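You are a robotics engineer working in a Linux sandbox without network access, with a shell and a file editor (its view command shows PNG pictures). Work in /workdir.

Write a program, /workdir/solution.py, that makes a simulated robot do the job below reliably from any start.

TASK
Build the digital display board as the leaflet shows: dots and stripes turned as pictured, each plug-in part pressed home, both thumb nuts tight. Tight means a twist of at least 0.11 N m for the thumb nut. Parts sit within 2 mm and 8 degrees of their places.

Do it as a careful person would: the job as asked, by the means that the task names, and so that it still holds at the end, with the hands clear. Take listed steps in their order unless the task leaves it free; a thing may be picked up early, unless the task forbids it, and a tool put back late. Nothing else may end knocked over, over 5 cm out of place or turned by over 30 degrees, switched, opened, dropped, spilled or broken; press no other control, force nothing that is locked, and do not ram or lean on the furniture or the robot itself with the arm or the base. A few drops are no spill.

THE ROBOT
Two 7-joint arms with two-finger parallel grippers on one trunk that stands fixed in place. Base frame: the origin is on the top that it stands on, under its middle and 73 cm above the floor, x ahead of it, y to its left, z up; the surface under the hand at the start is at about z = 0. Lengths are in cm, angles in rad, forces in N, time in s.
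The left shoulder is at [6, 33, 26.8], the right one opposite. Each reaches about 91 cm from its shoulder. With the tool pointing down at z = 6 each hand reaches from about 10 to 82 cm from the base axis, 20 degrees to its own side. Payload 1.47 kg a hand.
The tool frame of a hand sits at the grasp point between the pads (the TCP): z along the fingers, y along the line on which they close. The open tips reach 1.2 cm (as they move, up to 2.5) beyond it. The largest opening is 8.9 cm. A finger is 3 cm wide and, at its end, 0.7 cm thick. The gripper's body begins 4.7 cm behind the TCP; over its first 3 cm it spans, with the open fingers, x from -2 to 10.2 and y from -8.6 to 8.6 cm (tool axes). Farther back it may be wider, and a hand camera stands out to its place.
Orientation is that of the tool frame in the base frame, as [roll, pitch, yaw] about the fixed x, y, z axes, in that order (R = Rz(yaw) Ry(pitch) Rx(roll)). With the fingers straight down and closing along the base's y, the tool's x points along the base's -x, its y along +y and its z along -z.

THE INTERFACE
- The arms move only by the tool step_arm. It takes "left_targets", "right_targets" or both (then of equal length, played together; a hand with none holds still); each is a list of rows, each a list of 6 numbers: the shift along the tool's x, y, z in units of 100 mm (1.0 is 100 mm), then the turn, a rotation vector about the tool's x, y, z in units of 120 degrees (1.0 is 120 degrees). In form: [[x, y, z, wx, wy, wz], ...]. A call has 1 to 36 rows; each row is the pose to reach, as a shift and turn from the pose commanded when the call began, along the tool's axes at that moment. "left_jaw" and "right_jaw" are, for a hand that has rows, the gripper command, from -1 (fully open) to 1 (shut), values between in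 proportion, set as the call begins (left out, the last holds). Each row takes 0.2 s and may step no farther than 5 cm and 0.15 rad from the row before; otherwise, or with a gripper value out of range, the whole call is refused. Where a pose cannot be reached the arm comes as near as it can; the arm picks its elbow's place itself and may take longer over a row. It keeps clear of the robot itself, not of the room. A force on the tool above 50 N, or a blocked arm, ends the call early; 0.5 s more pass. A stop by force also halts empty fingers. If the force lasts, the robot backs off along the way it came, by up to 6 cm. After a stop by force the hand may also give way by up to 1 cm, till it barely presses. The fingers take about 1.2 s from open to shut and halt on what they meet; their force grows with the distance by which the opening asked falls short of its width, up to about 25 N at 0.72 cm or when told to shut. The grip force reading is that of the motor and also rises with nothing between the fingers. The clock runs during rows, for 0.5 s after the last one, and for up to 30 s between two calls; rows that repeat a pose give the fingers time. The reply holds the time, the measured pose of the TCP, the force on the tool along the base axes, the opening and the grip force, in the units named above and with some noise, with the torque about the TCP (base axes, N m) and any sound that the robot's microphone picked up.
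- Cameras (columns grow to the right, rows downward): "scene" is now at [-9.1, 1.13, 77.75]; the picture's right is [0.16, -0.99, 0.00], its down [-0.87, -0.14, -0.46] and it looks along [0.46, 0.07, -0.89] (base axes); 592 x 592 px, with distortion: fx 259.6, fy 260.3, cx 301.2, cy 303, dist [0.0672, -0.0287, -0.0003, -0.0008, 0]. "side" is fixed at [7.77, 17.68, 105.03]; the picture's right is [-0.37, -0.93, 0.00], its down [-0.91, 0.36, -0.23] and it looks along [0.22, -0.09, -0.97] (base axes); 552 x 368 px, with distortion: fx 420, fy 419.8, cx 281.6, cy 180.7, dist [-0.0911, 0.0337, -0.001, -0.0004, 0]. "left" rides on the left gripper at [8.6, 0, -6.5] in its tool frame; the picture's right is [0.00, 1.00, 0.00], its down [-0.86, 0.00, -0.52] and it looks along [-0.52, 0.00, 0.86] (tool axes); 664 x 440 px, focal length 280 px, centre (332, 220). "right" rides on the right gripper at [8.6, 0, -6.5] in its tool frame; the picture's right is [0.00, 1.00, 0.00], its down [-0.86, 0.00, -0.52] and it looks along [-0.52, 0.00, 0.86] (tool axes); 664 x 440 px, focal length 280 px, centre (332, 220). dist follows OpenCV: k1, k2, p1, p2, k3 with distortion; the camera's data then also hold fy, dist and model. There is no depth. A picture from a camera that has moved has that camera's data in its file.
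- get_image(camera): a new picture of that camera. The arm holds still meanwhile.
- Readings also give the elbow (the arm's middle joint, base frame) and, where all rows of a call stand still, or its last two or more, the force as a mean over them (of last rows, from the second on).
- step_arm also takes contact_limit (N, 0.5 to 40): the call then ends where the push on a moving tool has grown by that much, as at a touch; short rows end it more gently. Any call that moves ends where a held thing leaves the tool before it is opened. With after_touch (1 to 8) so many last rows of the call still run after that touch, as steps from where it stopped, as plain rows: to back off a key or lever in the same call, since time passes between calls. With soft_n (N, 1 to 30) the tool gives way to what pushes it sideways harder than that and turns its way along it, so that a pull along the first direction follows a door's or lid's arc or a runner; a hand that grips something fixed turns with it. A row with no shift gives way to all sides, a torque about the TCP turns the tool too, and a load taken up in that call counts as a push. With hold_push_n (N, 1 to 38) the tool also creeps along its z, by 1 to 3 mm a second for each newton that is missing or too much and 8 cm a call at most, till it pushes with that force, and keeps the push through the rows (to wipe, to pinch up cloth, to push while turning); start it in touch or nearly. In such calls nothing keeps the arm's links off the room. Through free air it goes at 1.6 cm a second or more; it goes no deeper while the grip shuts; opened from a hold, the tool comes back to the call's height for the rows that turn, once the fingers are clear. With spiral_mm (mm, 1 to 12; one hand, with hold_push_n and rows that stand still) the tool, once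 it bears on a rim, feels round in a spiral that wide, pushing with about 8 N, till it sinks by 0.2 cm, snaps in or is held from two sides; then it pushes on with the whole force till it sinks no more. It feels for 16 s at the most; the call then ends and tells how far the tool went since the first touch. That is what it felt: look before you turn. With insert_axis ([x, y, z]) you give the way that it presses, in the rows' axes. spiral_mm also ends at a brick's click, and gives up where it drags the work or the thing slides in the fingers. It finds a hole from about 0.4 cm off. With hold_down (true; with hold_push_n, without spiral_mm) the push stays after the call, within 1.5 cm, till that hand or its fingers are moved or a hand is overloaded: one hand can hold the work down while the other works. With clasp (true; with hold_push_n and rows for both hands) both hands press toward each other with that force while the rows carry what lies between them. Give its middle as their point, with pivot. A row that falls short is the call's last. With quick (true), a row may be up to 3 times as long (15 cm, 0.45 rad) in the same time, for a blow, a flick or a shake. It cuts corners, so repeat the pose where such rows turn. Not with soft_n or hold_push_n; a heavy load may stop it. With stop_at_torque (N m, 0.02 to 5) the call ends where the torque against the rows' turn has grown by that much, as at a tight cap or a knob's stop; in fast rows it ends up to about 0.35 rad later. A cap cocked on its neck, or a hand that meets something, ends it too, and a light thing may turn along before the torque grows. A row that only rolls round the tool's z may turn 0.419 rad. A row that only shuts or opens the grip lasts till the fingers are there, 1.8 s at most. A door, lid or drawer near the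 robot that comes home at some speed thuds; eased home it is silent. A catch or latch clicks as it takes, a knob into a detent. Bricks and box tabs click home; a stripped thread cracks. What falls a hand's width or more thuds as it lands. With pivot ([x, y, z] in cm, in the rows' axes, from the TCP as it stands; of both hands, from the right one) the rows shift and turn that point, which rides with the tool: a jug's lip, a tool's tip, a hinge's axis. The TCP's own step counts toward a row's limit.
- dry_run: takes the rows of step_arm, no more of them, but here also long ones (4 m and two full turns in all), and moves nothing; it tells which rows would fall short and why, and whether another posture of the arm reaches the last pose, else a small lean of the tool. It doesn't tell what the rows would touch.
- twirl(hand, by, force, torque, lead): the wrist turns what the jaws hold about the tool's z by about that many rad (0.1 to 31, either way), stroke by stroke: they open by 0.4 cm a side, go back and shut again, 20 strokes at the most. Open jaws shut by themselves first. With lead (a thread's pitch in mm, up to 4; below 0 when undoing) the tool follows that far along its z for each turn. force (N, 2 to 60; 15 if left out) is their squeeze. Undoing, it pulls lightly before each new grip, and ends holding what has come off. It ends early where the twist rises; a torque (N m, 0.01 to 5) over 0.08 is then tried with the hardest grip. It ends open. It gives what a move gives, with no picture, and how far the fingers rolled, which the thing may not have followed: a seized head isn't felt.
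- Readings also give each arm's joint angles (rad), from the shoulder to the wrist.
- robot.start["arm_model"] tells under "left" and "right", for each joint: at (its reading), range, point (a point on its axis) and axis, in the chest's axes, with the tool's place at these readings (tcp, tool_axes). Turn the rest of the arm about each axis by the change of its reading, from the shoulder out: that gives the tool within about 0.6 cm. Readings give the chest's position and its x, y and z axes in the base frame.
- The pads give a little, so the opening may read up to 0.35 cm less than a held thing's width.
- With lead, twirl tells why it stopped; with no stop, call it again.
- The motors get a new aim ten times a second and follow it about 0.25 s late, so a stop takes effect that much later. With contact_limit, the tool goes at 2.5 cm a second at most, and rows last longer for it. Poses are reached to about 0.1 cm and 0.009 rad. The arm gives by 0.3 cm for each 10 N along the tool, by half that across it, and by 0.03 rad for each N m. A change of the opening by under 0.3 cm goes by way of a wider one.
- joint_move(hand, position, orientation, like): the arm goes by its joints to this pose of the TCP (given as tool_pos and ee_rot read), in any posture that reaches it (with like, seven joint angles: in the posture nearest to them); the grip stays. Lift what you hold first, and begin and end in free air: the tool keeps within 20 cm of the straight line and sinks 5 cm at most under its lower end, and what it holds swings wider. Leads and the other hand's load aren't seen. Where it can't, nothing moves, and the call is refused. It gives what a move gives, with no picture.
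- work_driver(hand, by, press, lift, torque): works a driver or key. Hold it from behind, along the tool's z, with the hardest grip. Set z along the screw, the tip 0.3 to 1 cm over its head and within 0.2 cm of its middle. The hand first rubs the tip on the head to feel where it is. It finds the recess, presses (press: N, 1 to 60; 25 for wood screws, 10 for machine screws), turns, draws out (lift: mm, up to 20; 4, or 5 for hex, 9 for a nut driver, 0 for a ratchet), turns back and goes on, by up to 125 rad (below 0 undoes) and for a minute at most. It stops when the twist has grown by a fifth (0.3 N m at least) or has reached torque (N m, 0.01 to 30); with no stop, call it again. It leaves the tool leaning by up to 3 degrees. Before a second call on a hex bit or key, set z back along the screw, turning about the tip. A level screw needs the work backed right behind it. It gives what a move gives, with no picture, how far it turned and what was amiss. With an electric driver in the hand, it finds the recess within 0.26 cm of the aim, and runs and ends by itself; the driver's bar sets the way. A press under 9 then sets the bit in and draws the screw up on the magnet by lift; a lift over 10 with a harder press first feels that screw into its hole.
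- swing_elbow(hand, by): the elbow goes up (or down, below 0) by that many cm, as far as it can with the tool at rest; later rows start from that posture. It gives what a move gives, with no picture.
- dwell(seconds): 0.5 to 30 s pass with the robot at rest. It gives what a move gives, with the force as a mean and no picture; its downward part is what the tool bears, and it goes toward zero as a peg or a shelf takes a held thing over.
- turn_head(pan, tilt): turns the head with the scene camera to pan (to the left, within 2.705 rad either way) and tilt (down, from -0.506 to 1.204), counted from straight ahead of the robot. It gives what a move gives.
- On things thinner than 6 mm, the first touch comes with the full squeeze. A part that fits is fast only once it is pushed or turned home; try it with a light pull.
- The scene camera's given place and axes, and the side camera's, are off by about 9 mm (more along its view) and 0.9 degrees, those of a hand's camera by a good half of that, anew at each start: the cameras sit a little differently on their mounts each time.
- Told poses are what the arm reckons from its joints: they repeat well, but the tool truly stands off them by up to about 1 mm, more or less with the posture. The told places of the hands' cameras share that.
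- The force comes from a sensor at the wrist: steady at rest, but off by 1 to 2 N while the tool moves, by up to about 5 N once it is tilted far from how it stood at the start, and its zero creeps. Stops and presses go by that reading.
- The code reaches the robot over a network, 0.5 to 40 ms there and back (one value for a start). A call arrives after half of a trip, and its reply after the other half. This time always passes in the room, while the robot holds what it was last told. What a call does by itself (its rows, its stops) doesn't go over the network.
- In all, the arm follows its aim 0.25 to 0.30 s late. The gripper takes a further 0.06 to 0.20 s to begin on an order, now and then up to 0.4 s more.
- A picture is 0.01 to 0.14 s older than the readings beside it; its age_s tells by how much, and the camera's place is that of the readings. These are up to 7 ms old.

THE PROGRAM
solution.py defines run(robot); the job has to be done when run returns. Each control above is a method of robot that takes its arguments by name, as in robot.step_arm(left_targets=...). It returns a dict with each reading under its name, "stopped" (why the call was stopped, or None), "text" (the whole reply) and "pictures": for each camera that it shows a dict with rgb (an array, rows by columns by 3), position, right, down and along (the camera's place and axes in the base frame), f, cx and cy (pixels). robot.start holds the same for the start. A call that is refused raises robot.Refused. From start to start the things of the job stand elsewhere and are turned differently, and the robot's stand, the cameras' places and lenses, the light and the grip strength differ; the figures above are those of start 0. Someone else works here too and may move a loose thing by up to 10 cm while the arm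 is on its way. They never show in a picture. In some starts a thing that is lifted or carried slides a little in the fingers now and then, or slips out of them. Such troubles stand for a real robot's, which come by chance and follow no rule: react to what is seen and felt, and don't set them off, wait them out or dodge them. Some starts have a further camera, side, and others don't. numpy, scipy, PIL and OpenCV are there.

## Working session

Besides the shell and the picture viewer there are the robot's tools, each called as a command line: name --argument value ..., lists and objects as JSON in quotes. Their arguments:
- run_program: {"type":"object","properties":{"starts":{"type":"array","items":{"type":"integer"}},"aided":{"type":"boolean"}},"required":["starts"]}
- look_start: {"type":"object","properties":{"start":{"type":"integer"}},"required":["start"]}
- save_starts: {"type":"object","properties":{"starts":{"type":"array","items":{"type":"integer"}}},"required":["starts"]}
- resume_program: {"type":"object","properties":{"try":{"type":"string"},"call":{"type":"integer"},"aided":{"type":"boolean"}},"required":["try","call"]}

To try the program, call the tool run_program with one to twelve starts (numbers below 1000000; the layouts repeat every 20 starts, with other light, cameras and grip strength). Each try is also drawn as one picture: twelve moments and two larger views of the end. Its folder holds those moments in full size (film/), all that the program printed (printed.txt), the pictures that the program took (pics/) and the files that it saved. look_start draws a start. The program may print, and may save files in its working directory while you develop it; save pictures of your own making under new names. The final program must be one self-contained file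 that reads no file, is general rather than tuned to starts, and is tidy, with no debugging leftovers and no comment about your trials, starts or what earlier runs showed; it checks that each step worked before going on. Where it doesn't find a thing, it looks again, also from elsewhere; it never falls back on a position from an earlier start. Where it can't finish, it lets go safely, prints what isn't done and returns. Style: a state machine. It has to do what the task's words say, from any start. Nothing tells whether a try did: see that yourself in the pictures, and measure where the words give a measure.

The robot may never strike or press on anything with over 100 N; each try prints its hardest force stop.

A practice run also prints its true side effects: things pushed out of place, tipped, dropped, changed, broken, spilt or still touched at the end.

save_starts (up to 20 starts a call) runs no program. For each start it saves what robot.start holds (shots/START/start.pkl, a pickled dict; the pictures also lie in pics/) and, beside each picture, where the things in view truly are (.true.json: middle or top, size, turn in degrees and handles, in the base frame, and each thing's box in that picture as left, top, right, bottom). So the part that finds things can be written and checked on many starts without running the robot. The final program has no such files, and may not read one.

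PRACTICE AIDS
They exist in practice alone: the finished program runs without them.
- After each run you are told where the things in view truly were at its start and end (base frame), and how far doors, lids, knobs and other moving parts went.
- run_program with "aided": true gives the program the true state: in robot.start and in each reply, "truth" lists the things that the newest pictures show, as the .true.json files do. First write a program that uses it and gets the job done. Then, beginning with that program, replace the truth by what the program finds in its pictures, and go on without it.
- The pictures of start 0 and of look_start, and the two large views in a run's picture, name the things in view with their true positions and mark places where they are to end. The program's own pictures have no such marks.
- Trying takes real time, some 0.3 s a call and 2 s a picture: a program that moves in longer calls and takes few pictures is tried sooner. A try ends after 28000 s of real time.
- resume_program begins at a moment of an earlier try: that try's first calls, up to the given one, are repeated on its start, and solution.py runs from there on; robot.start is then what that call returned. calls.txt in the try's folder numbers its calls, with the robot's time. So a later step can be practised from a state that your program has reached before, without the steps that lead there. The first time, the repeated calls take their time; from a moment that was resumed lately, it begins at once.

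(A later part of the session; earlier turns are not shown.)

```bash
cd /workdir; cat lg.sh; awk '/SEAT fuse/{f=1} f' runs/047_start518/log.txt | cut -c1-150 | head -48; grep -l "leant\|blocked" runs/047_start*/log.txt; grep -h SWING runs/047_start*/log.txt | sed 's/.*SWING/SWING/' | cut -c1-150 | head
```

```text
#!/bin/bash
# lg.sh RUN START FROM_STATE TO_STATE : part of a log
f=$(printf 'runs/%03d_start%s/log.txt' $1 $2)
sed -n "/^\[$3\] /,/^\[$4\] /p" $f | cut -c1-${5:-190}
[149] call 621 SEAT fuse 
   #622 1119 st r2  p=[29.74,-33.36,10.8] F=[1.4,1.4,-1.1] w=0.55   
   #623 1120 jo r0 dq=0.09 p=[31.63,-19.68,11.63] F=[1.2,1.2,-1.3] w=0.55   
   #624 1122 jo r0 dq=0.01 p=[28.69,-7.3,10.75] F=[1.6,1.4,-1.1] w=0.55   
   #625 1123 st r3  p=[28.71,-7.35,7.73] F=[1.4,1.4,-1.1] w=0.55   
   #626 1125 st r5 lim=6 p=[28.72,-7.35,6.0] F=[1.6,1.5,-1.1] w=0.55   
   #627 pic 129 right e=[-0.01 -0.01  0.01] [2 1 1]
   #628 1126 st r6  p=[28.74,-7.29,5.65] F=[1.5,1.5,-1.3] w=0.55   
   #629 1130 st r17 lim=9.0 p=[28.75,-7.23,4.98] F=[1.1,1.1,0.7] w=0.55 row 15: touch  
  . push 0.09 False
   #630 1132 st r12 lim=14.0 p=[28.74,-7.23,4.98] F=[1.1,0.8,1.1] w=0.55 row 8: touch  
  . push on 0.09 False
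   #631 1134 st r2 jaw=0.78 p=[28.71,-7.34,5.0] F=[1.3,1.5,-1.3] w=1.01   
   #632 1135 st r5  p=[28.74,-7.32,7.49] F=[1.4,1.5,-1.5] w=1.01   
[150] call 632 VERIFY fuse 
   #633 pic 130 right e=[-0.01  0.01  0.01] [1 1 0]
  . shows [ 0.05 -0.04  0.  ] m 3.4 s 0.50
[151] call 633 PRESS fuse 
   #634 1136 st r1  p=[28.73,-7.27,10.7] F=[1.4,1.3,-1.5] w=1.01   
   #635 1140 jo r0 dq=0.12 p=[27.79,-7.39,9.97] F=[0.8,1.2,-1.0] w=1.01   
   #636 1144 jo r0 dq=0.01 p=[28.63,-7.87,10.99] F=[0.5,1.0,-0.3] w=1.01   
   #637 1146 st r4 jaw=1.0 p=[28.67,-7.82,7.38] F=[0.5,0.9,-0.3] w=0.0   
   #638 1147 st r4 lim=6 p=[28.66,-7.86,5.98] F=[0.3,0.9,-0.4] w=0.0   
   #639 1151 st r22 lim=18.0 p=[28.7,-7.8,5.37] F=[-0.7,0.0,3.5] w=0.0 row 19: touch  
  . press 0.27
   #640 1152 st r2  p=[28.66,-7.84,7.79] F=[0.3,1.0,-0.6] w=0.0   
!! fuse: the part does not go home
[152] call 640 RECOVER fuse 
   #641 1154 dw r0 sec=1.5 p=[28.65,-7.83,7.78] F=[0.4,1.0,-0.5] w=0.0   
   #642 1155 st r1  p=[28.65,-7.89,10.95] F=[0.2,1.0,-0.8] w=0.0   
[153] call 642 CHOOSE fuse 
[154] call 642 SEARCH fuse 
   #643 1157 st r6 jaw=1.0 p=[33.2,-12.31,11.82] F=[0.1,0.8,-0.8] w=0.0   
   #644 pic 131 right e=[ 0.05  0.01 -0.02] [-3  4  8]
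   #645 1158 st r4  p=[33.14,-3.28,11.85] F=[0.4,0.8,-0.5] w=0.0   
   #646 pic 132 right e=[-0.01  0.04  0.01] [ 1  2 -1]
[155] call 646 CHOOSE fuse 
[156] call 646 INSPECT fuse 
   #647 1164 st r4 jaw=-1.0 p=[34.82,-3.29,7.31] F=[0.3,1.1,-0.4] w=8.04   
   #648 pic 133 right e=[ 0.07 -0.05  0.01] [-2 -3 -6]
   #649 1165 st r4  p=[34.77,-12.27,7.24] F=[0.4,1.1,-0.5] w=8.87   
   #650 pic 134 right e=[ 0.02 -0.03 -0.06] [4 4 3]
  . review fuse -> fuse [28.69 -7.72  2.8 ] up 0.00 yaw -2 m 2.7 s 0.63 l 0 moved [-0.1   0.03  0.9 ]
  . review fuse -> fuse [28.54 -9.3   2.8 ] up 0.00 yaw 0 m -1.8 s 0.55 l 0 moved [1.1  0.22 0.  ]
[157] call 650 PLAN fuse 
[158] call 650 PICK fuse right cost 5.5 w 0.6 gap 0.45 -92/38/0 > -90/38/0 seats=True at [28.6 -9.3  2.8]
   #651 1168 st r2  p=[34.71,-12.21,11.03] F=[0.6,1.0,-0.7] w=8.87   
   #652 1174 jo r0 dq=0.06 p=[28.66,-7.23,10.84] F=[1.4,1.4,-1.3] w=8.87   
runs/047_start507/log.txt
SWING 0.09 [0.9, 0.24, -0.03, 2.21, 0.01, 0.7, 2.44] -> [0.99, 0.237, -0.117, 2.206, 0.047, 0.702, 2.412]
SWING 0.08 [2.29, -0.44, -1.68, 2.58, -0.34, 0.31, -0.7] -> [2.281, -0.471, -1.682, 2.578, -0.419, 0.321, -0.648]
SWING 0.09 [1.26, 0.45, 0.05, 1.9, -0.03, 0.79, 1.33] -> [1.346, 0.456, -0.042, 1.897, 0.024, 0.791, 1.292]
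SWING 0.11 [-1.61, 0.18, 0.5, 2.75, 0.86, 1.26, -2.89] -> [-1.719, 0.194, 0.602, 2.747, 0.845, 1.241, -2.873]
SWING 0.09 [0.94, 0.1, -0.33, 2.3, 0.05, 0.75, -0.65] -> [0.85, 0.094, -0.239, 2.3, 0.033, 0.752, -0.641]
SWING 0.08 [0.61, 0.34, -0.08, 2.09, 0.05, 0.72, -2.73] -> [0.684, 0.342, -0.166, 2.084, 0.087, 0.719, -2.761]
SWING 0.10 [0.75, 0.11, 0.11, 2.51, -0.02, 0.53, 0.88] -> [0.852, 0.112, 0.012, 2.505, 0.0, 0.527, 0.86]
SWING 0.10 [0.61, -0.23, -0.09, 2.63, -0.63, 0.84, 2.02] -> [0.712, -0.232, -0.185, 2.628, -0.653, 0.859, 2.042]
SWING 0.97 [0.29, -0.85, 1.78, 2.98, -0.48, 0.55, 2.38] -> [0.796, 0.12, 0.972, 2.873, -1.332, 1.319, 2.957]
SWING 0.31 [0.84, 0.31, 0.9, 2.83, -1.42, 1.43, 3.06] -> [1.143, 0.255, 0.606, 2.827, -1.395, 1.339, 3.06]
```

```bash
cd /workdir && grep -v "^   #" runs/047_start509/log.txt | cut -c1-170 | awk '/CHOOSE left nut/{f=1} f' | head -24; grep -v "^   #" runs/047_start512/log.txt | cut -c1-170 | awk '/INSPECT pane/{f=1} f' | head -30
```

```text
[188] call 760 CHOOSE left nut 
[189] call 760 SEARCH left nut 
[190] call 769 CHOOSE left nut 
[191] call 769 SEARCH left nut 
[192] call 773 CHOOSE left nut 
[193] call 773 INSPECT left nut 
  . review nut -> nut [ 51.14 -20.91   0.36] up 1.00 yaw -2 m 2.9 s 0.73 l 0 moved [-0.   -0.09  0.  ]
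[194] call 777 PLAN left nut 
[195] call 777 PICK left nut right cost 2.4 w 1.8 gap 0.45 -107/0/0 > 0/0/0 seats=True at [ 51.1 -20.9   0. ]
  . track [-0.   0.1  0. ] m 3.9 s 0.85
[196] call 785 LIFT left nut 
[197] call 786 SEAT left nut 
  . push 0.09 False
[198] call 797 TIGHTEN left nut 
  . track [0.08 0.01 0.  ] m 3.1 s 0.81
  . shows [0.02 0.   0.  ] m 3.7 s 0.88
[199] call 808 CHOOSE left nut 
[200] call 808 INSPECT right nut 
  . review nut -> nut [28.25 -1.42  1.96] up 1.00 yaw -13 m 2.6 s 0.66 l 0 moved [ 0.   -0.05  0.  ]
[201] call 812 PLAN right nut 
!! right nut: there is no way to take hold of the part
[202] call 812 RECOVER right nut 
[203] call 814 CHOOSE right nut 
[204] call 814 INSPECT right nut 
[298] call 1166 INSPECT pane 
  . review pane -> pane [ 27.26 -31.29   2.12] up 1.00 yaw -93 m 4.8 s 0.77 l 0 moved [ 0.16 -0.02  0.  ]
[299] call 1170 PLAN pane 
[300] call 1170 PICK pane left cost 6.6 w 1.0 gap 0.45 -2/0/-0 > 150/0/-0 seats=False at [23.6 -2.1  2.6]
  . track [-0.05  0.02  0.  ] m 0.1 s 0.61
[301] call 1178 INSPECT pane 
  . review short chip -> short chip [22.78 -2.06  2.6 ] up -0.00 yaw 179 m 1.6 s 0.67 l 0 moved [-0.06  0.01  0.  ]
[302] call 1183 CHOOSE pane 
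[303] call 1183 SEARCH pane 
[304] call 1187 CHOOSE pane 
[305] call 1187 INSPECT pane 
  . review pane -> pane [ 27.29 -31.33   2.12] up 1.00 yaw -93 m 4.8 s 0.78 l 0 moved [ 0.03 -0.04  0.  ]
[306] call 1193 PLAN pane 
[307] call 1193 PICK pane right cost 5.8 w 1.6 gap 0.45 85/35/-11 > -0/-7/0 seats=False at [26.4 -8.1  3.5]
  . track [-0.01 -0.04  0.  ] m -0.7 s 0.34
[308] call 1196 INSPECT pane 
  . review buzzer -> buzzer [27.05 -6.75  2.5 ] up 0.77 yaw -175 m 0.2 s 0.26 l 1 moved [ 0.53  0.57 -1.69]
[309] call 1200 CHOOSE pane 
[310] call 1200 SEARCH pane 
[311] call 1204 CHOOSE pane 
[312] call 1204 INSPECT pane 
  . review pane -> pane [ 27.28 -31.33   2.12] up 1.00 yaw -93 m 4.7 s 0.75 l 0 moved [-0.  0.  0.]
[313] call 1208 PLAN pane 
!! pane: there is no way to take hold of the part
[314] call 1208 RECOVER pane 
[315] call 1210 CHOOSE pane 
[316] call 1210 INSPECT pane 
  . review pane -> pane [ 27.28 -31.32   2.12] up 1.00 yaw -93 m 4.8 s 0.79 l 0 moved [-0.01  0.01  0.  ]
[317] call 1214 PLAN pane 
!! pane: there is no way to take hold of the part
```

```bash
cd /workdir; wc -l src/*.py; cat mk.sh; cat src/l_job.py
```

```text
    72 src/a_geom.py
    96 src/b_kin.py
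   139 src/c_solid.py
   265 src/d_models.py
   246 src/e_view.py
   185 src/f_fit.py
   374 src/g_arm.py
    73 src/h_scene.py
   461 src/i_parts.py
   350 src/j_grasp.py
   179 src/k_hand.py
   568 src/l_job.py
  3008 total
#!/bin/bash
cat src/[a-z]_*.py exp/log.py "$@" > solution.py

# ----------------------------------------------------------------------------
# The job, as a state machine
# ----------------------------------------------------------------------------

MOST_SETBACKS, MOST_MOVES, MOST_PUT_DOWNS = 16, 16, 3
NUT_TORQUE, THREAD_PITCH = 0.16, 0.07
STRIPE_PLAY = 4.5


class State(Enum):
    FIND_BOARD = auto()
    CALIBRATE = auto()
    SURVEY = auto()
    CHOOSE = auto()
    SEARCH = auto()
    INSPECT = auto()
    PLAN = auto()
    DRAG = auto()
    PICK = auto()
    LIFT = auto()
    SHOW = auto()
    SET_DOWN = auto()
    SEAT = auto()
    VERIFY = auto()
    PRESS = auto()
    ALIGN = auto()
    TWIST = auto()
    TIGHTEN = auto()
    FINAL_CHECK = auto()
    RECOVER = auto()
    FINISH = auto()
    DONE = auto()


class Job:
    """Each state is the method of its name, which does one step, checks it and gives the next state."""

    def __init__(self, robot):
        self.rig = Rig(robot)
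        self.arms = list(self.rig.arms.values())
        self.table = None
        self.board_views = {}
        self.seat = self.part = self.move = None
        self.views, self.hints = [], []
        self.setbacks = self.moves = self.put_downs = self.unloaded = 0
        self.snapped = self.pressed = False
        self.checked = set()

    def run(self, state=State.FIND_BOARD):
        while state is not State.DONE:
            state = self.step(state)

    def step(self, state):
        try:
            return getattr(self, f"on_{state.name.lower()}")()
        except (Trouble, self.rig.robot.Refused) as trouble:
            print(f"{self.seat.label if self.seat else 'setting up'}: {trouble}")
            self.setbacks += 1
            if isinstance(trouble, Slipped):
                self.hints.append(trouble.place)
            if state is State.FINISH:
                return State.DONE
            return State.RECOVER if self.setbacks < MOST_SETBACKS + MOST_PUT_DOWNS + 2 else State.FINISH

    # -- helpers

    def park(self, arm):
        y = min(39, self.table.board[1, 3] + 38) if arm.name == "left" else -42
        arm.park([pose([x, y, 26], downward(side)) for x in (26, 30) for side in (-30, 0, 30)])

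    def use(self, arm):
        """Only one arm at a time is out over the table."""
        if arm.other.out:
            self.park(arm.other)
        self.rig.busy = arm
        return arm

    def look_at(self, point, arm=None, side=None, **how):
        """Views of a point by the given arm, or else by the handier one."""
        def distance(candidate):
            return np.linalg.norm(point - candidate.chain.shoulder) - 12 * (candidate is self.rig.busy)

        arm = arm or min(self.arms, key=distance)
        try:
            return look_at(self.use(arm), point, side, **how)
        except NoWay:
            return look_at(self.use(arm.other), point, side, **how)

    def update_room(self):
        board = self.table.board[:3, 3]
        anywhere = [pose([board[0] + 14, y, 0]) for y in (-42, 0, 42)]
        self.rig.room = room_shape(board, [self.table.fixtures[LEAFLET]] if LEAFLET in self.table.fixtures else anywhere)
        self.rig.relief = self.table.relief()

    def place_of(self, seat):
        return self.table.board @ seat.place

    def stands_in_seat(self, part):
        shift, turn = misfit(part, self.place_of(self.seat))
        return part.kind is self.seat.kind and np.hypot(*shift[:2]) < 0.3 and shift[2] < self.seat.entry and turn < 20

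    def settle(self):
        """The part is home. That ends its step, unless it has a stripe to be checked."""
        if self.seat.kind.striped:
            return State.ALIGN
        self.table.seated[self.seat] = self.seat.place
        return State.CHOOSE

    def check_board(self, views):
        if self.table.adjust_fixture(BOARD, views) < 0.3 and not self.table.follow_fixture(BOARD, views):
            self.hints.append(None)
            raise Trouble("the board is not where it was")

    # -- getting to know the table

    def on_find_board(self):
        board = rough_board(self.rig.robot.start["pictures"].values())
        for pan, tilt in ((0, 1.0), (0.6, 1.0), (-0.6, 1.0), (0, 0.6)):
            if board is None:
                self.rig.call("turn_head", pan=pan, tilt=tilt)
                board = rough_board([self.rig.robot.get_image(camera="scene")["pictures"]["scene"]])
        if board is None:
            raise Trouble("the board is not in sight")
        self.table = Table(board)
        self.update_room()
        self.rig.busy = self.rig.arms["right"]
        return State.CALIBRATE

    def on_calibrate(self):
        """Learn how a hand's camera sits, from four sides over the board."""
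        arm = self.use(next(arm for arm in self.arms if arm not in self.board_views))
        place = self.table.board[:3, 3] + 10.5 * Z
        postures = arm.best_postures([pose(place, downward(0))])[0]
        if not len(postures):
            raise NoWay(f"the {arm.name} arm does not reach the board")
        sense = np.sign(arm.chain.frames(postures[:1])[0, 6, 2, :3] @ arm.chain.axes[6])
        sides = sorted(np.arange(0, 360, 90) + 35 * self.setbacks, key=lambda side: wrap(np.degrees(postures[0, 6]) + sense * side))
        views = []
        for side in sides:
            with suppress(NoWay):
                arm.travel(pose(place, downward(side)), width=FULL_OPENING * (side != sides[-1]))
                arm.stay(2)
                views.append(arm.look())
        if len(views) < 3:
            raise NoWay(f"the {arm.name} hand can't turn over the board")
        for view in views:
            view.develop()
            view.expect([])
        board = self.table.board if self.board_views else seek(views, BOARD, range(-120, -59, 5))[0]
        board, share = calibrate(arm.camera, views, board)
        note("calibrated", round(share, 2), board[:2, 3].round(2), round(heading(board[:3, 0]), 2), np.median(arm.camera.casts, axis=0).round(2))
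        if share < 0.45:
            arm.camera.error = np.eye(4)
            raise Trouble(f"the {arm.name} camera does not make out the board")
        self.table.fixtures[BOARD] = board
        self.board_views[arm] = views + self.sweep(arm)
        return State.SURVEY if len(self.board_views) == 2 else State.CALIBRATE

    def sweep(self, arm):
        """Views of the arm's half of the table."""
        x, y = self.table.board[:2, 3] + RANDOM.uniform(-3, 3, 2) * (self.seat is not None)
        views = []
        for ahead, aside in ((11, 7), (11, 22), (11, 37), (-11, 37), (-11, 22), (-11, 7)):
            point = [max(17, x + ahead), y + (aside if arm.name == "left" else -aside), 0]
            with suppress(NoWay):
                arm.travel_to_any([[looking(point, 22, side, 25, 6)] for side in (-120, -90, -60, 60, 90, 120)], width=0)
                views.append(arm.look())
        return views

    def on_survey(self):
        """Map the whole table anew."""
        views = []
        for arm in sorted(self.arms, key=lambda arm: arm is not self.rig.busy):
            views += self.board_views[arm] or self.sweep(self.use(arm))
            self.board_views[arm] = []
        self.table.map(views)
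        self.update_room()
        return State.CHOOSE

    # -- finding the next part

    def on_choose(self):
        seat = next((seat for seat in SEATS if seat not in self.table.seated), None)
        if seat is not self.seat:
            self.seat, self.setbacks, self.moves, self.pressed = seat, 0, 0, False
        if seat is None:
            return State.FINAL_CHECK
        if self.setbacks >= MOST_SETBACKS:
            return State.FINISH
        parts = [part for part in self.table.loose if part.kind is seat.kind]
        parts = [part for part in parts if part.belief > SURE] or parts
        if not parts or self.hints:
            return State.SEARCH
        self.update_room()
        moves = [Planner(self.rig, self.table, part).to_seat(seat, self.arms) for part in parts]
        self.part, self.move = min(zip(parts, moves), key=lambda pair: pair[1].cost if pair[1] else MOST_COST + 1 / pair[0].belief)
        return State.INSPECT

    def on_search(self):
        """Look where something went missing, then closer at doubtful parts, then everywhere."""
        if self.hints:
            point = self.hints.pop()
            if point is None:
                return State.SURVEY
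            views = self.look_at(point * [1, 1, 0], close=False)
            self.table.find_missing(views, plan_round(point, 14, 14))
            return State.CHOOSE
        doubtful = self.table.doubtful()
        if doubtful:
            self.part, self.move = doubtful[0], None
            return State.INSPECT
        self.hints.append(None)
        self.setbacks += 2
        raise Trouble(f"no {self.seat.kind.name} is in sight")

    def on_inspect(self):
        """Look closely at the part and at what lies next to it."""
        table, point = self.table, self.part.middle
        side = heading((self.move.start @ self.move.hold)[:3, 0]) if self.move else None
        try:
            self.views = self.look_at(point, self.move and self.move.arm, side, facing=self.part.telling_sides())
        except NoWay:
            if self.part.belief < SURE:
                table.loose.remove(self.part)
                table.blanks.append(point)
            self.part.inspected = True
            raise
        for shape, _ in around(table.fixtures.items(), point, 2):
            if shape is not LEAFLET:
                table.adjust_fixture(shape, self.views)
        neighbours = [part for part in table.loose if part is not self.part and np.linalg.norm(part.middle - point) < 4.5]
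        self.part = table.review(self.views, self.part, afresh=True)
        if not self.part:
            self.hints.append(point)
            self.setbacks += 0.5
            return State.CHOOSE
        for part in neighbours:
            table.review(self.views, part)
        table.find_parts(self.views, plan_round(point, 5, 5))
        return State.PLAN if self.part.kind is self.seat.kind else State.CHOOSE

    def on_plan(self):
        """Find a way to the seat; failing that, make room."""
        self.update_room()
        self.moves += 1
        if self.moves > MOST_MOVES:
            return State.FINISH
        if self.stands_in_seat(self.part) and not self.pressed:
            if self.seat.screws:
                return State.TIGHTEN
            self.table.loose.remove(self.part)
            self.snapped = False
            return State.VERIFY
        self.move = Planner(self.rig, self.table, self.part).next_move(self.seat, self.arms, FAIR_COST + 3 * (self.moves - 1))
        if self.move:
            return State.PICK
        points = np.array([self.part.middle, self.place_of(self.seat)[:3, 3]])
        gaps = {part: part.kind.shape.distance(apply(inv(part.pose), points)).min() for part in self.table.loose if part is not self.part}
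        for part in sorted(gaps, key=gaps.get):
            self.move = gaps[part] < 4 and Planner(self.rig, self.table, part).aside(self.arms)
            if self.move:
                self.part = part
                return State.PICK
        self.move = Planner(self.rig, self.table, self.part).drag(self.arms)
        if not self.move:
            for arm in self.arms:
                arm.unreached.clear()
            raise Trouble("there is no way to take hold of the part")
        return State.DRAG

    # -- moving it

    def on_drag(self):
        """Where the fingers don't fit round a part, a fingertip on top of it draws it clear."""
        move, arm = self.move, self.use(self.move.arm)
        start, goal = move.start @ move.hold, move.goal @ move.hold
        arm.approach(shifted(start, 0.6 * Z), [start, goal], 0)
        sink(arm, arm.aim, 0.8, 2)
        arm.follow([arm.aim] * 4 + through([arm.aim, shifted(arm.aim, (goal - start)[:3, 3])], 0.15), rest=1, hold_push_n=3)
        arm.aim = arm.pose
        arm.glide(shifted(arm.aim, 0.5 * Z), shifted(arm.aim, 2.5 * Z), step=0.3, rest=1)
        self.part.pose, self.move = shifted(move.start, 0.75 * (goal - start)[:3, 3]), None
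        return State.INSPECT

    def on_pick(self):
        move, kind, arm = self.move, self.part.kind, self.use(self.move.arm)
        grasp = move.start @ move.hold
        arm.approach(shifted(grasp, HOVER * way_out(grasp)), [grasp], move.width + 2 * move.gap)
        arm.stay(3)
        view, self.unloaded = arm.look(), arm.force[2]
        start = self.table.track(self.part, move.start, view, [other for other in self.views if other.camera is view.camera])
        if start is None:
            self.setbacks += 1
            return State.INSPECT if self.setbacks < MOST_SETBACKS else State.RECOVER
        grasp, move.start = start @ move.hold, start
        arm.glide(shifted(grasp, 1.5 * way_out(grasp)), grasp, step=0.3, rest=1, contact_limit=4)
        if np.linalg.norm(arm.pose[:3, 3] - grasp[:3, 3]) > 0.3:
            arm.unreached.append(grasp)
            raise Trouble("the fingers met something on their way down")
        arm.stay(2, width=0)
        if not arm.holds(move.width):
            raise Trouble(f"the fingers shut to {arm.opening:.1f} cm instead of {move.width:.1f}")
        move.hold = move.hold @ pose((inv(grasp) @ arm.pose)[:3, 3] * [1, 0, 1])
        arm.held, arm.held_width = (kind, inv(move.hold)), move.width
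        return State.TWIST if move.twists else State.LIFT

    def on_lift(self):
        """Lift the part, gently at first where it may be stuck."""
        move, kind, arm, start, unloaded = self.move, self.part.kind, self.move.arm, self.move.start, self.unloaded
        on_board = BOARD.distance(apply(inv(self.table.board), self.part.middle)) < 2 and self.part.middle[2] > PCB_TOP
        plugged, trial = kind.pins and start[2, 2] > 0.8 and start[2, 3] > 0.6, 0.55 if on_board else 1.2
        stuck = (on_board or plugged) and not lift_off(arm, trial, unloaded)
        if stuck and not (plugged and pry(arm, apply(start, PIN * Z), trial, unloaded)):
            let_go(arm)
            self.pressed = False
            raise Trouble("the part is stuck fast")
        self.table.loose.remove(self.part)
        self.put_downs = 0
        arm.glide(*[shifted(arm.aim, height * (Z + outward(arm.aim))) for height in (1.0, 2.5)], step=0.5)
        if stuck:
            raise Trouble("the part had to be pried loose, and needs a new grip")
        return State.SET_DOWN if not move.seats else State.SHOW if kind.round and kind.pins else State.SEAT

    def on_show(self):
        """A round part may sit turned in the fingers: let the other hand's camera see how its pins stand."""
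        move, arm, kind = self.move, self.move.arm, self.part.kind
        views = show_foot(arm, move.hold, kind.striped)
        self.use(arm)
        turn = turn_in_hand(views, kind, arm.pose @ inv(move.hold), arm)
        if turn is None:
            raise Trouble("the pins don't show where they should be")
        move.start, move.hold = move.start @ pose(R=rot(Z, turn)), pose(R=rot(Z, -turn)) @ move.hold
        arm.held = kind, inv(move.hold)
        onward = Planner(self.rig, self.table, self.part).carry_on(move, self.seat)
        if not onward:
            raise Trouble("the pins point the wrong way for this grip")
        self.move = onward
        return State.SEAT

    def on_set_down(self):
        move, arm, kind = self.move, self.move.arm, self.part.kind
        T, back = move.goal @ move.hold, move.goal is move.start
        arm.approach(shifted(T, 1.3 * Z), [T])
        drop = 0 if back else apply(move.goal, kind.shape.corners)[:, 2].min()
        sink(arm, arm.aim, arm.aim[2, 3] - T[2, 3] + 0.1 * (drop < 0.1), 2)
        self.table.loose.append(replace(self.part, pose=shifted(move.goal, -drop * Z), leaning=back and self.part.leaning, inspected=False))
        let_go(arm, move.gap if back else WIDE_GAP)
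        return State.CHOOSE

    def on_seat(self):
        """Lower the part into its seat, feel for the seat if it stands on the rim, and push it home."""
        move, arm, seat = self.move, self.move.arm, self.seat
        tool = inv(self.table.board) @ move.goal @ move.hold
        lift = max(0.0, (apply(inv(self.table.board) @ move.goal, seat.kind.middle) - apply(seat.place, seat.kind.middle))[2])
        above = seat.entry - lift + 0.3
        arm.approach(shifted(self.table.board @ tool, (above + 0.3) * Z), [self.table.board @ tool])
        self.check_board([arm.look()])
        home = self.table.board @ tool
        arm.glide(shifted(home, above * Z), step=0.3, rest=4)
        snaps, unloaded = self.rig.snaps, arm.force[2]

        def short():
            return arm.pose[2, 3] - home[2, 3]

        def entered():
            return self.rig.snaps > snaps or (short() < np.clip(above - 0.62, 0.2, 0.6) and np.hypot(*(arm.pose - home)[:2, 3]) < 0.5)

        force = min(seat.push, FIRST_PUSH)
        sink(arm, arm.aim, above + (0 if lift > 0.1 else 0.15 + GIVE * force), force)
        note("push", round(short(), 2), self.rig.snaps > snaps)
        if not entered():
            feel_for_hole(arm, seat.push)
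            note("spiral", round(short(), 2), (arm.pose - home)[:2, 3].round(2), self.rig.snaps > snaps)
        elif seat.snaps:
            sink(arm, arm.aim, arm.aim[2, 3] - home[2, 3] + 0.25 + GIVE * seat.push, seat.push)
            note("push on", round(short(), 2), self.rig.snaps > snaps)
        if not entered() and lift_off(arm, 0.6, unloaded):
            raise Trouble("the part does not go in")
        self.snapped, self.pressed = self.rig.snaps > snaps and short() < 0.12, False
        if seat.screws:
            self.part.pose, self.part.leaning = shifted(self.place_of(seat), short() * Z), True
            self.table.loose.append(self.part)
        let_go(arm)
        return State.TIGHTEN if seat.screws else State.VERIFY

    def on_verify(self):
        """See that the part is in its seat. Where neither a snap nor the picture tells that it is home, it is pressed."""
        seat, table, arm, place = self.seat, self.table, self.rig.busy, self.place_of(self.seat)
        middle = apply(place, seat.kind.middle)
        views = [arm.look()]
        self.check_board(views)
        if turned_round(views, seat.kind, place):
            table.loose.append(Part(seat.kind, place @ seat.kind.turned(rot(Z, 180)), match=SURE, share=1))
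            raise Trouble("the part is in its seat the wrong way round")
        shown = self.snapped or table.shows(views, seat.kind, self.place_of(seat))
        if not shown:
            views, known = self.look_at(middle, arm), list(table.loose)
            self.check_board(views)
            shown = table.shows(views, seat.kind, self.place_of(seat))
        if not shown:
            table.find_parts(views, plan_round(middle, 7, 7))
            found = [part for part in table.loose if part not in known and part.kind is seat.kind]
            if any(not self.stands_in_seat(part) for part in found):
                raise Trouble("the part lies beside its seat")
            table.loose = [part for part in table.loose if part not in found]
            shown = any(abs(misfit(part, place)[0][2]) < 0.15 for part in found)
        if not shown or (seat.snaps and not self.snapped):
            return State.PRESS
        return self.settle()

    def on_press(self):
        """Push the part home with the shut fingertips, which also tell how high it stands."""
        seat, place, relief = self.seat, self.place_of(self.seat), self.table.relief()
        top = np.r_[apply(place, seat.kind.middle)[:2], apply(place, seat.kind.shape.corners)[:, 2].max() + fingertip(0)]
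        tools = [pose(top, downward(side)) for side in range(0, 360, 30)]
        options = [(crowding(T[:3, :3], [top], 0, 0, relief, self.rig.room)[0] + arm.reach_cost(T) + 3 * (arm is not self.rig.busy), arm, T)
                   for arm in self.arms for T in tools]
        cost, arm, T = min(options, key=lambda option: option[0])
        self.pressed = True
        self.hints.append(top)
        if not np.isfinite(cost):
            raise NoWay("there is no room to press the part")
        above, force = seat.entry + 0.4, seat.push + 4
        self.use(arm).approach(shifted(T, above * Z), [T], 0)
        sink(arm, arm.aim, above + 0.15 + GIVE * force, force)
        proud = arm.pose[2, 3] - T[2, 3]
        note("press", round(proud, 2))
        arm.glide(shifted(arm.aim, 2.5 * Z), rest=1)
        if abs(proud) > 0.2:
            raise Trouble("the part does not go home" if proud > 0 else "the part is not in its seat")
        self.hints.pop()
        return self.settle()

    def on_align(self):
        """A capacitor's pins have play in their slot, so see where its stripe points."""
        seat, table, place = self.seat, self.table, self.place_of(self.seat)
        self.views = self.look_at(apply(place, seat.kind.middle), self.rig.busy, facing=[heading(-place[:3, 0])])
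        self.check_board(self.views)
        self.part, place = table.stripe(self.views, seat.kind, self.place_of(seat)), self.place_of(seat)
        turn = heading((inv(place) @ self.part.pose)[:3, 0])
        note("align", round(turn, 1), round(self.part.share, 2), (self.part.pose - place)[:3, 3].round(2))
        if abs(turn) < STRIPE_PLAY and self.part.share > 0.45:
            table.seated[seat] = seat.place
            return State.CHOOSE
        self.part.pose, self.pressed = place @ pose(R=rot(Z, turn)), abs(turn) > 45
        table.loose.append(self.part)
        self.moves += 1
        self.update_room()
        move = Planner(self.rig, table, self.part).best_move([self.part.pose], [place], arms=self.arms)
        if not move or self.pressed or self.part.share < 0.45 or self.moves > MOST_MOVES:
            raise Trouble("the stripe does not point to the left")
        self.move = replace(move, twists=True)
        return State.PICK

    def on_twist(self):
        """Turn a part straight where it stands in its socket."""
        move, arm = self.move, self.move.arm
        turn = np.radians(heading((inv(move.start) @ move.goal)[:3, 0]))
        arm.follow(through([arm.aim, nudged(arm.aim, move.start[:3, 3], np.r_[0, 0, 0, turn * Z])[0]], 0.1, 0.03), rest=3, stop_at_torque=0.2)
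        note("twist", round(np.degrees(turn), 1), arm.torque)
        let_go(arm)
        self.table.loose.remove(self.part)
        self.snapped = False
        return State.PRESS

    def on_tighten(self):
        """Turn a nut down its stud until the twist at the wrist rises to the torque asked for."""
        seat, table, nut, width = self.seat, self.table, self.part, self.part.kind.size[0]
        foot = np.clip(nut.pose[2, 3], TIGHT_NUT, seat.place[2, 3])

        def place(height):
            return shifted(seat.place, (height - seat.place[2, 3]) * Z)

        def tool(side):
            return pose((table.board @ place(foot + 0.17 + fingertip(width)))[:3, 3], downward(side))

        options = [(arm.reach_cost(tool(side)) + (arm is not self.rig.busy), arm, side) for arm in self.arms for side in range(0, 360, 45)]
        _, arm, side = min(options, key=lambda option: option[0])
        self.use(arm).approach(shifted(tool(side), HOVER * Z), [tool(side)], width + 1.0)
        view = arm.look()
        self.check_board([view])
        if table.track(nut, table.board @ place(foot), view, []) is None:
            raise Trouble("the nut does not show on its stud")
        for _ in range(5):
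            T = tool(heading(arm.pose[:3, 0]))
            arm.glide(T, step=0.3, rest=1, contact_limit=5)
            if np.linalg.norm(arm.pose[:3, 3] - T[:3, 3]) > 0.3:
                raise Trouble("the fingers met something beside the nut")
            reply = self.rig.call("twirl", hand=arm.name, by=31, lead=10 * THREAD_PITCH, torque=NUT_TORQUE)
            arm.aim = arm.pose
            rolled = re.search(r"fingers rolled: (-?[\d.]+)", reply["text"])
            foot = max(TIGHT_NUT, foot - (abs(float(rolled[1])) if rolled else 0) * THREAD_PITCH / (2 * np.pi))
            nut.pose = table.board @ place(foot)
            if reply["stopped"]:
                break
        else:
            nut.flip()
            raise Trouble("the nut spins without taking the thread, so it is to be turned over")
        arm.glide(shifted(arm.aim, 3 * Z), step=0.7, rest=1)
        view = arm.look()
        self.check_board([view])
        table.loose.remove(nut)
        if "torque" not in reply["stopped"] or not table.shows([view], nut.kind, table.board @ place(TIGHT_NUT)):
            table.loose.append(nut)
            raise Trouble(f"the nut is not tight yet ({reply['stopped']})")
        table.seated[seat] = place(TIGHT_NUT)
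        return State.CHOOSE

    def on_final_check(self):
        """Look over the board once more. A part in the open that doesn't show in its seat is checked again."""
        table = self.table
        views = self.look_at(apply(table.board, [0, -2.5, SOCKET_TOP]))
        self.check_board(views)
        for seat in SEATS:
            if seat not in self.checked and seat.place[1, 3] < 0:
                self.checked.add(seat)
                del table.seated[seat]
                shown = table.shows(views, seat.kind, self.place_of(seat))
                if not shown or seat.kind.striped:
                    self.seat, self.snapped, self.pressed = seat, False, False
                    return State.ALIGN if shown else State.VERIFY
                table.seated[seat] = seat.place
        return State.FINISH

    # -- when something goes wrong, and at the end

    def on_recover(self):
        """Put down what is held and get clear, then take stock."""
        arm = self.rig.busy
        if arm and arm.other.out and arm.other.parked is not None:
            self.park(arm.other)
        self.rig.call("dwell", seconds=1.5)
        if arm and arm.held:
            self.put_downs += 1 if arm.holds(arm.held_width) else MOST_PUT_DOWNS + 1
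            planner = Planner(self.rig, self.table, self.part)
            onward = self.put_downs <= MOST_PUT_DOWNS and planner.carry_on(self.move, None)
            if onward:
                self.move = onward
                return State.SET_DOWN
            self.hints.append(empty_hand(arm, planner.free_spots()))
        if arm:
            arm.aim = arm.pose
            if arm.headroom(arm.pose) < -0.2:
                let_go(arm, rise=1.5)
            arm.rise()
        if self.setbacks >= MOST_SETBACKS:
            return State.FINISH
        return State.FIND_BOARD if not self.table else State.CALIBRATE if len(self.board_views) < 2 else State.CHOOSE

    def on_finish(self):
        left = [seat.label for seat in SEATS if not self.table or seat not in self.table.seated]
        print("Not done: " + ", ".join(left) if left else "The board is built.")
        arm = self.rig.busy
        if arm and arm.held:
            let_go(arm)
        if arm:
            self.park(arm)
        return State.DONE


def note(*words):
    pass


def run(robot):
    cv2.setNumThreads(1)
    Job(robot).run()
```

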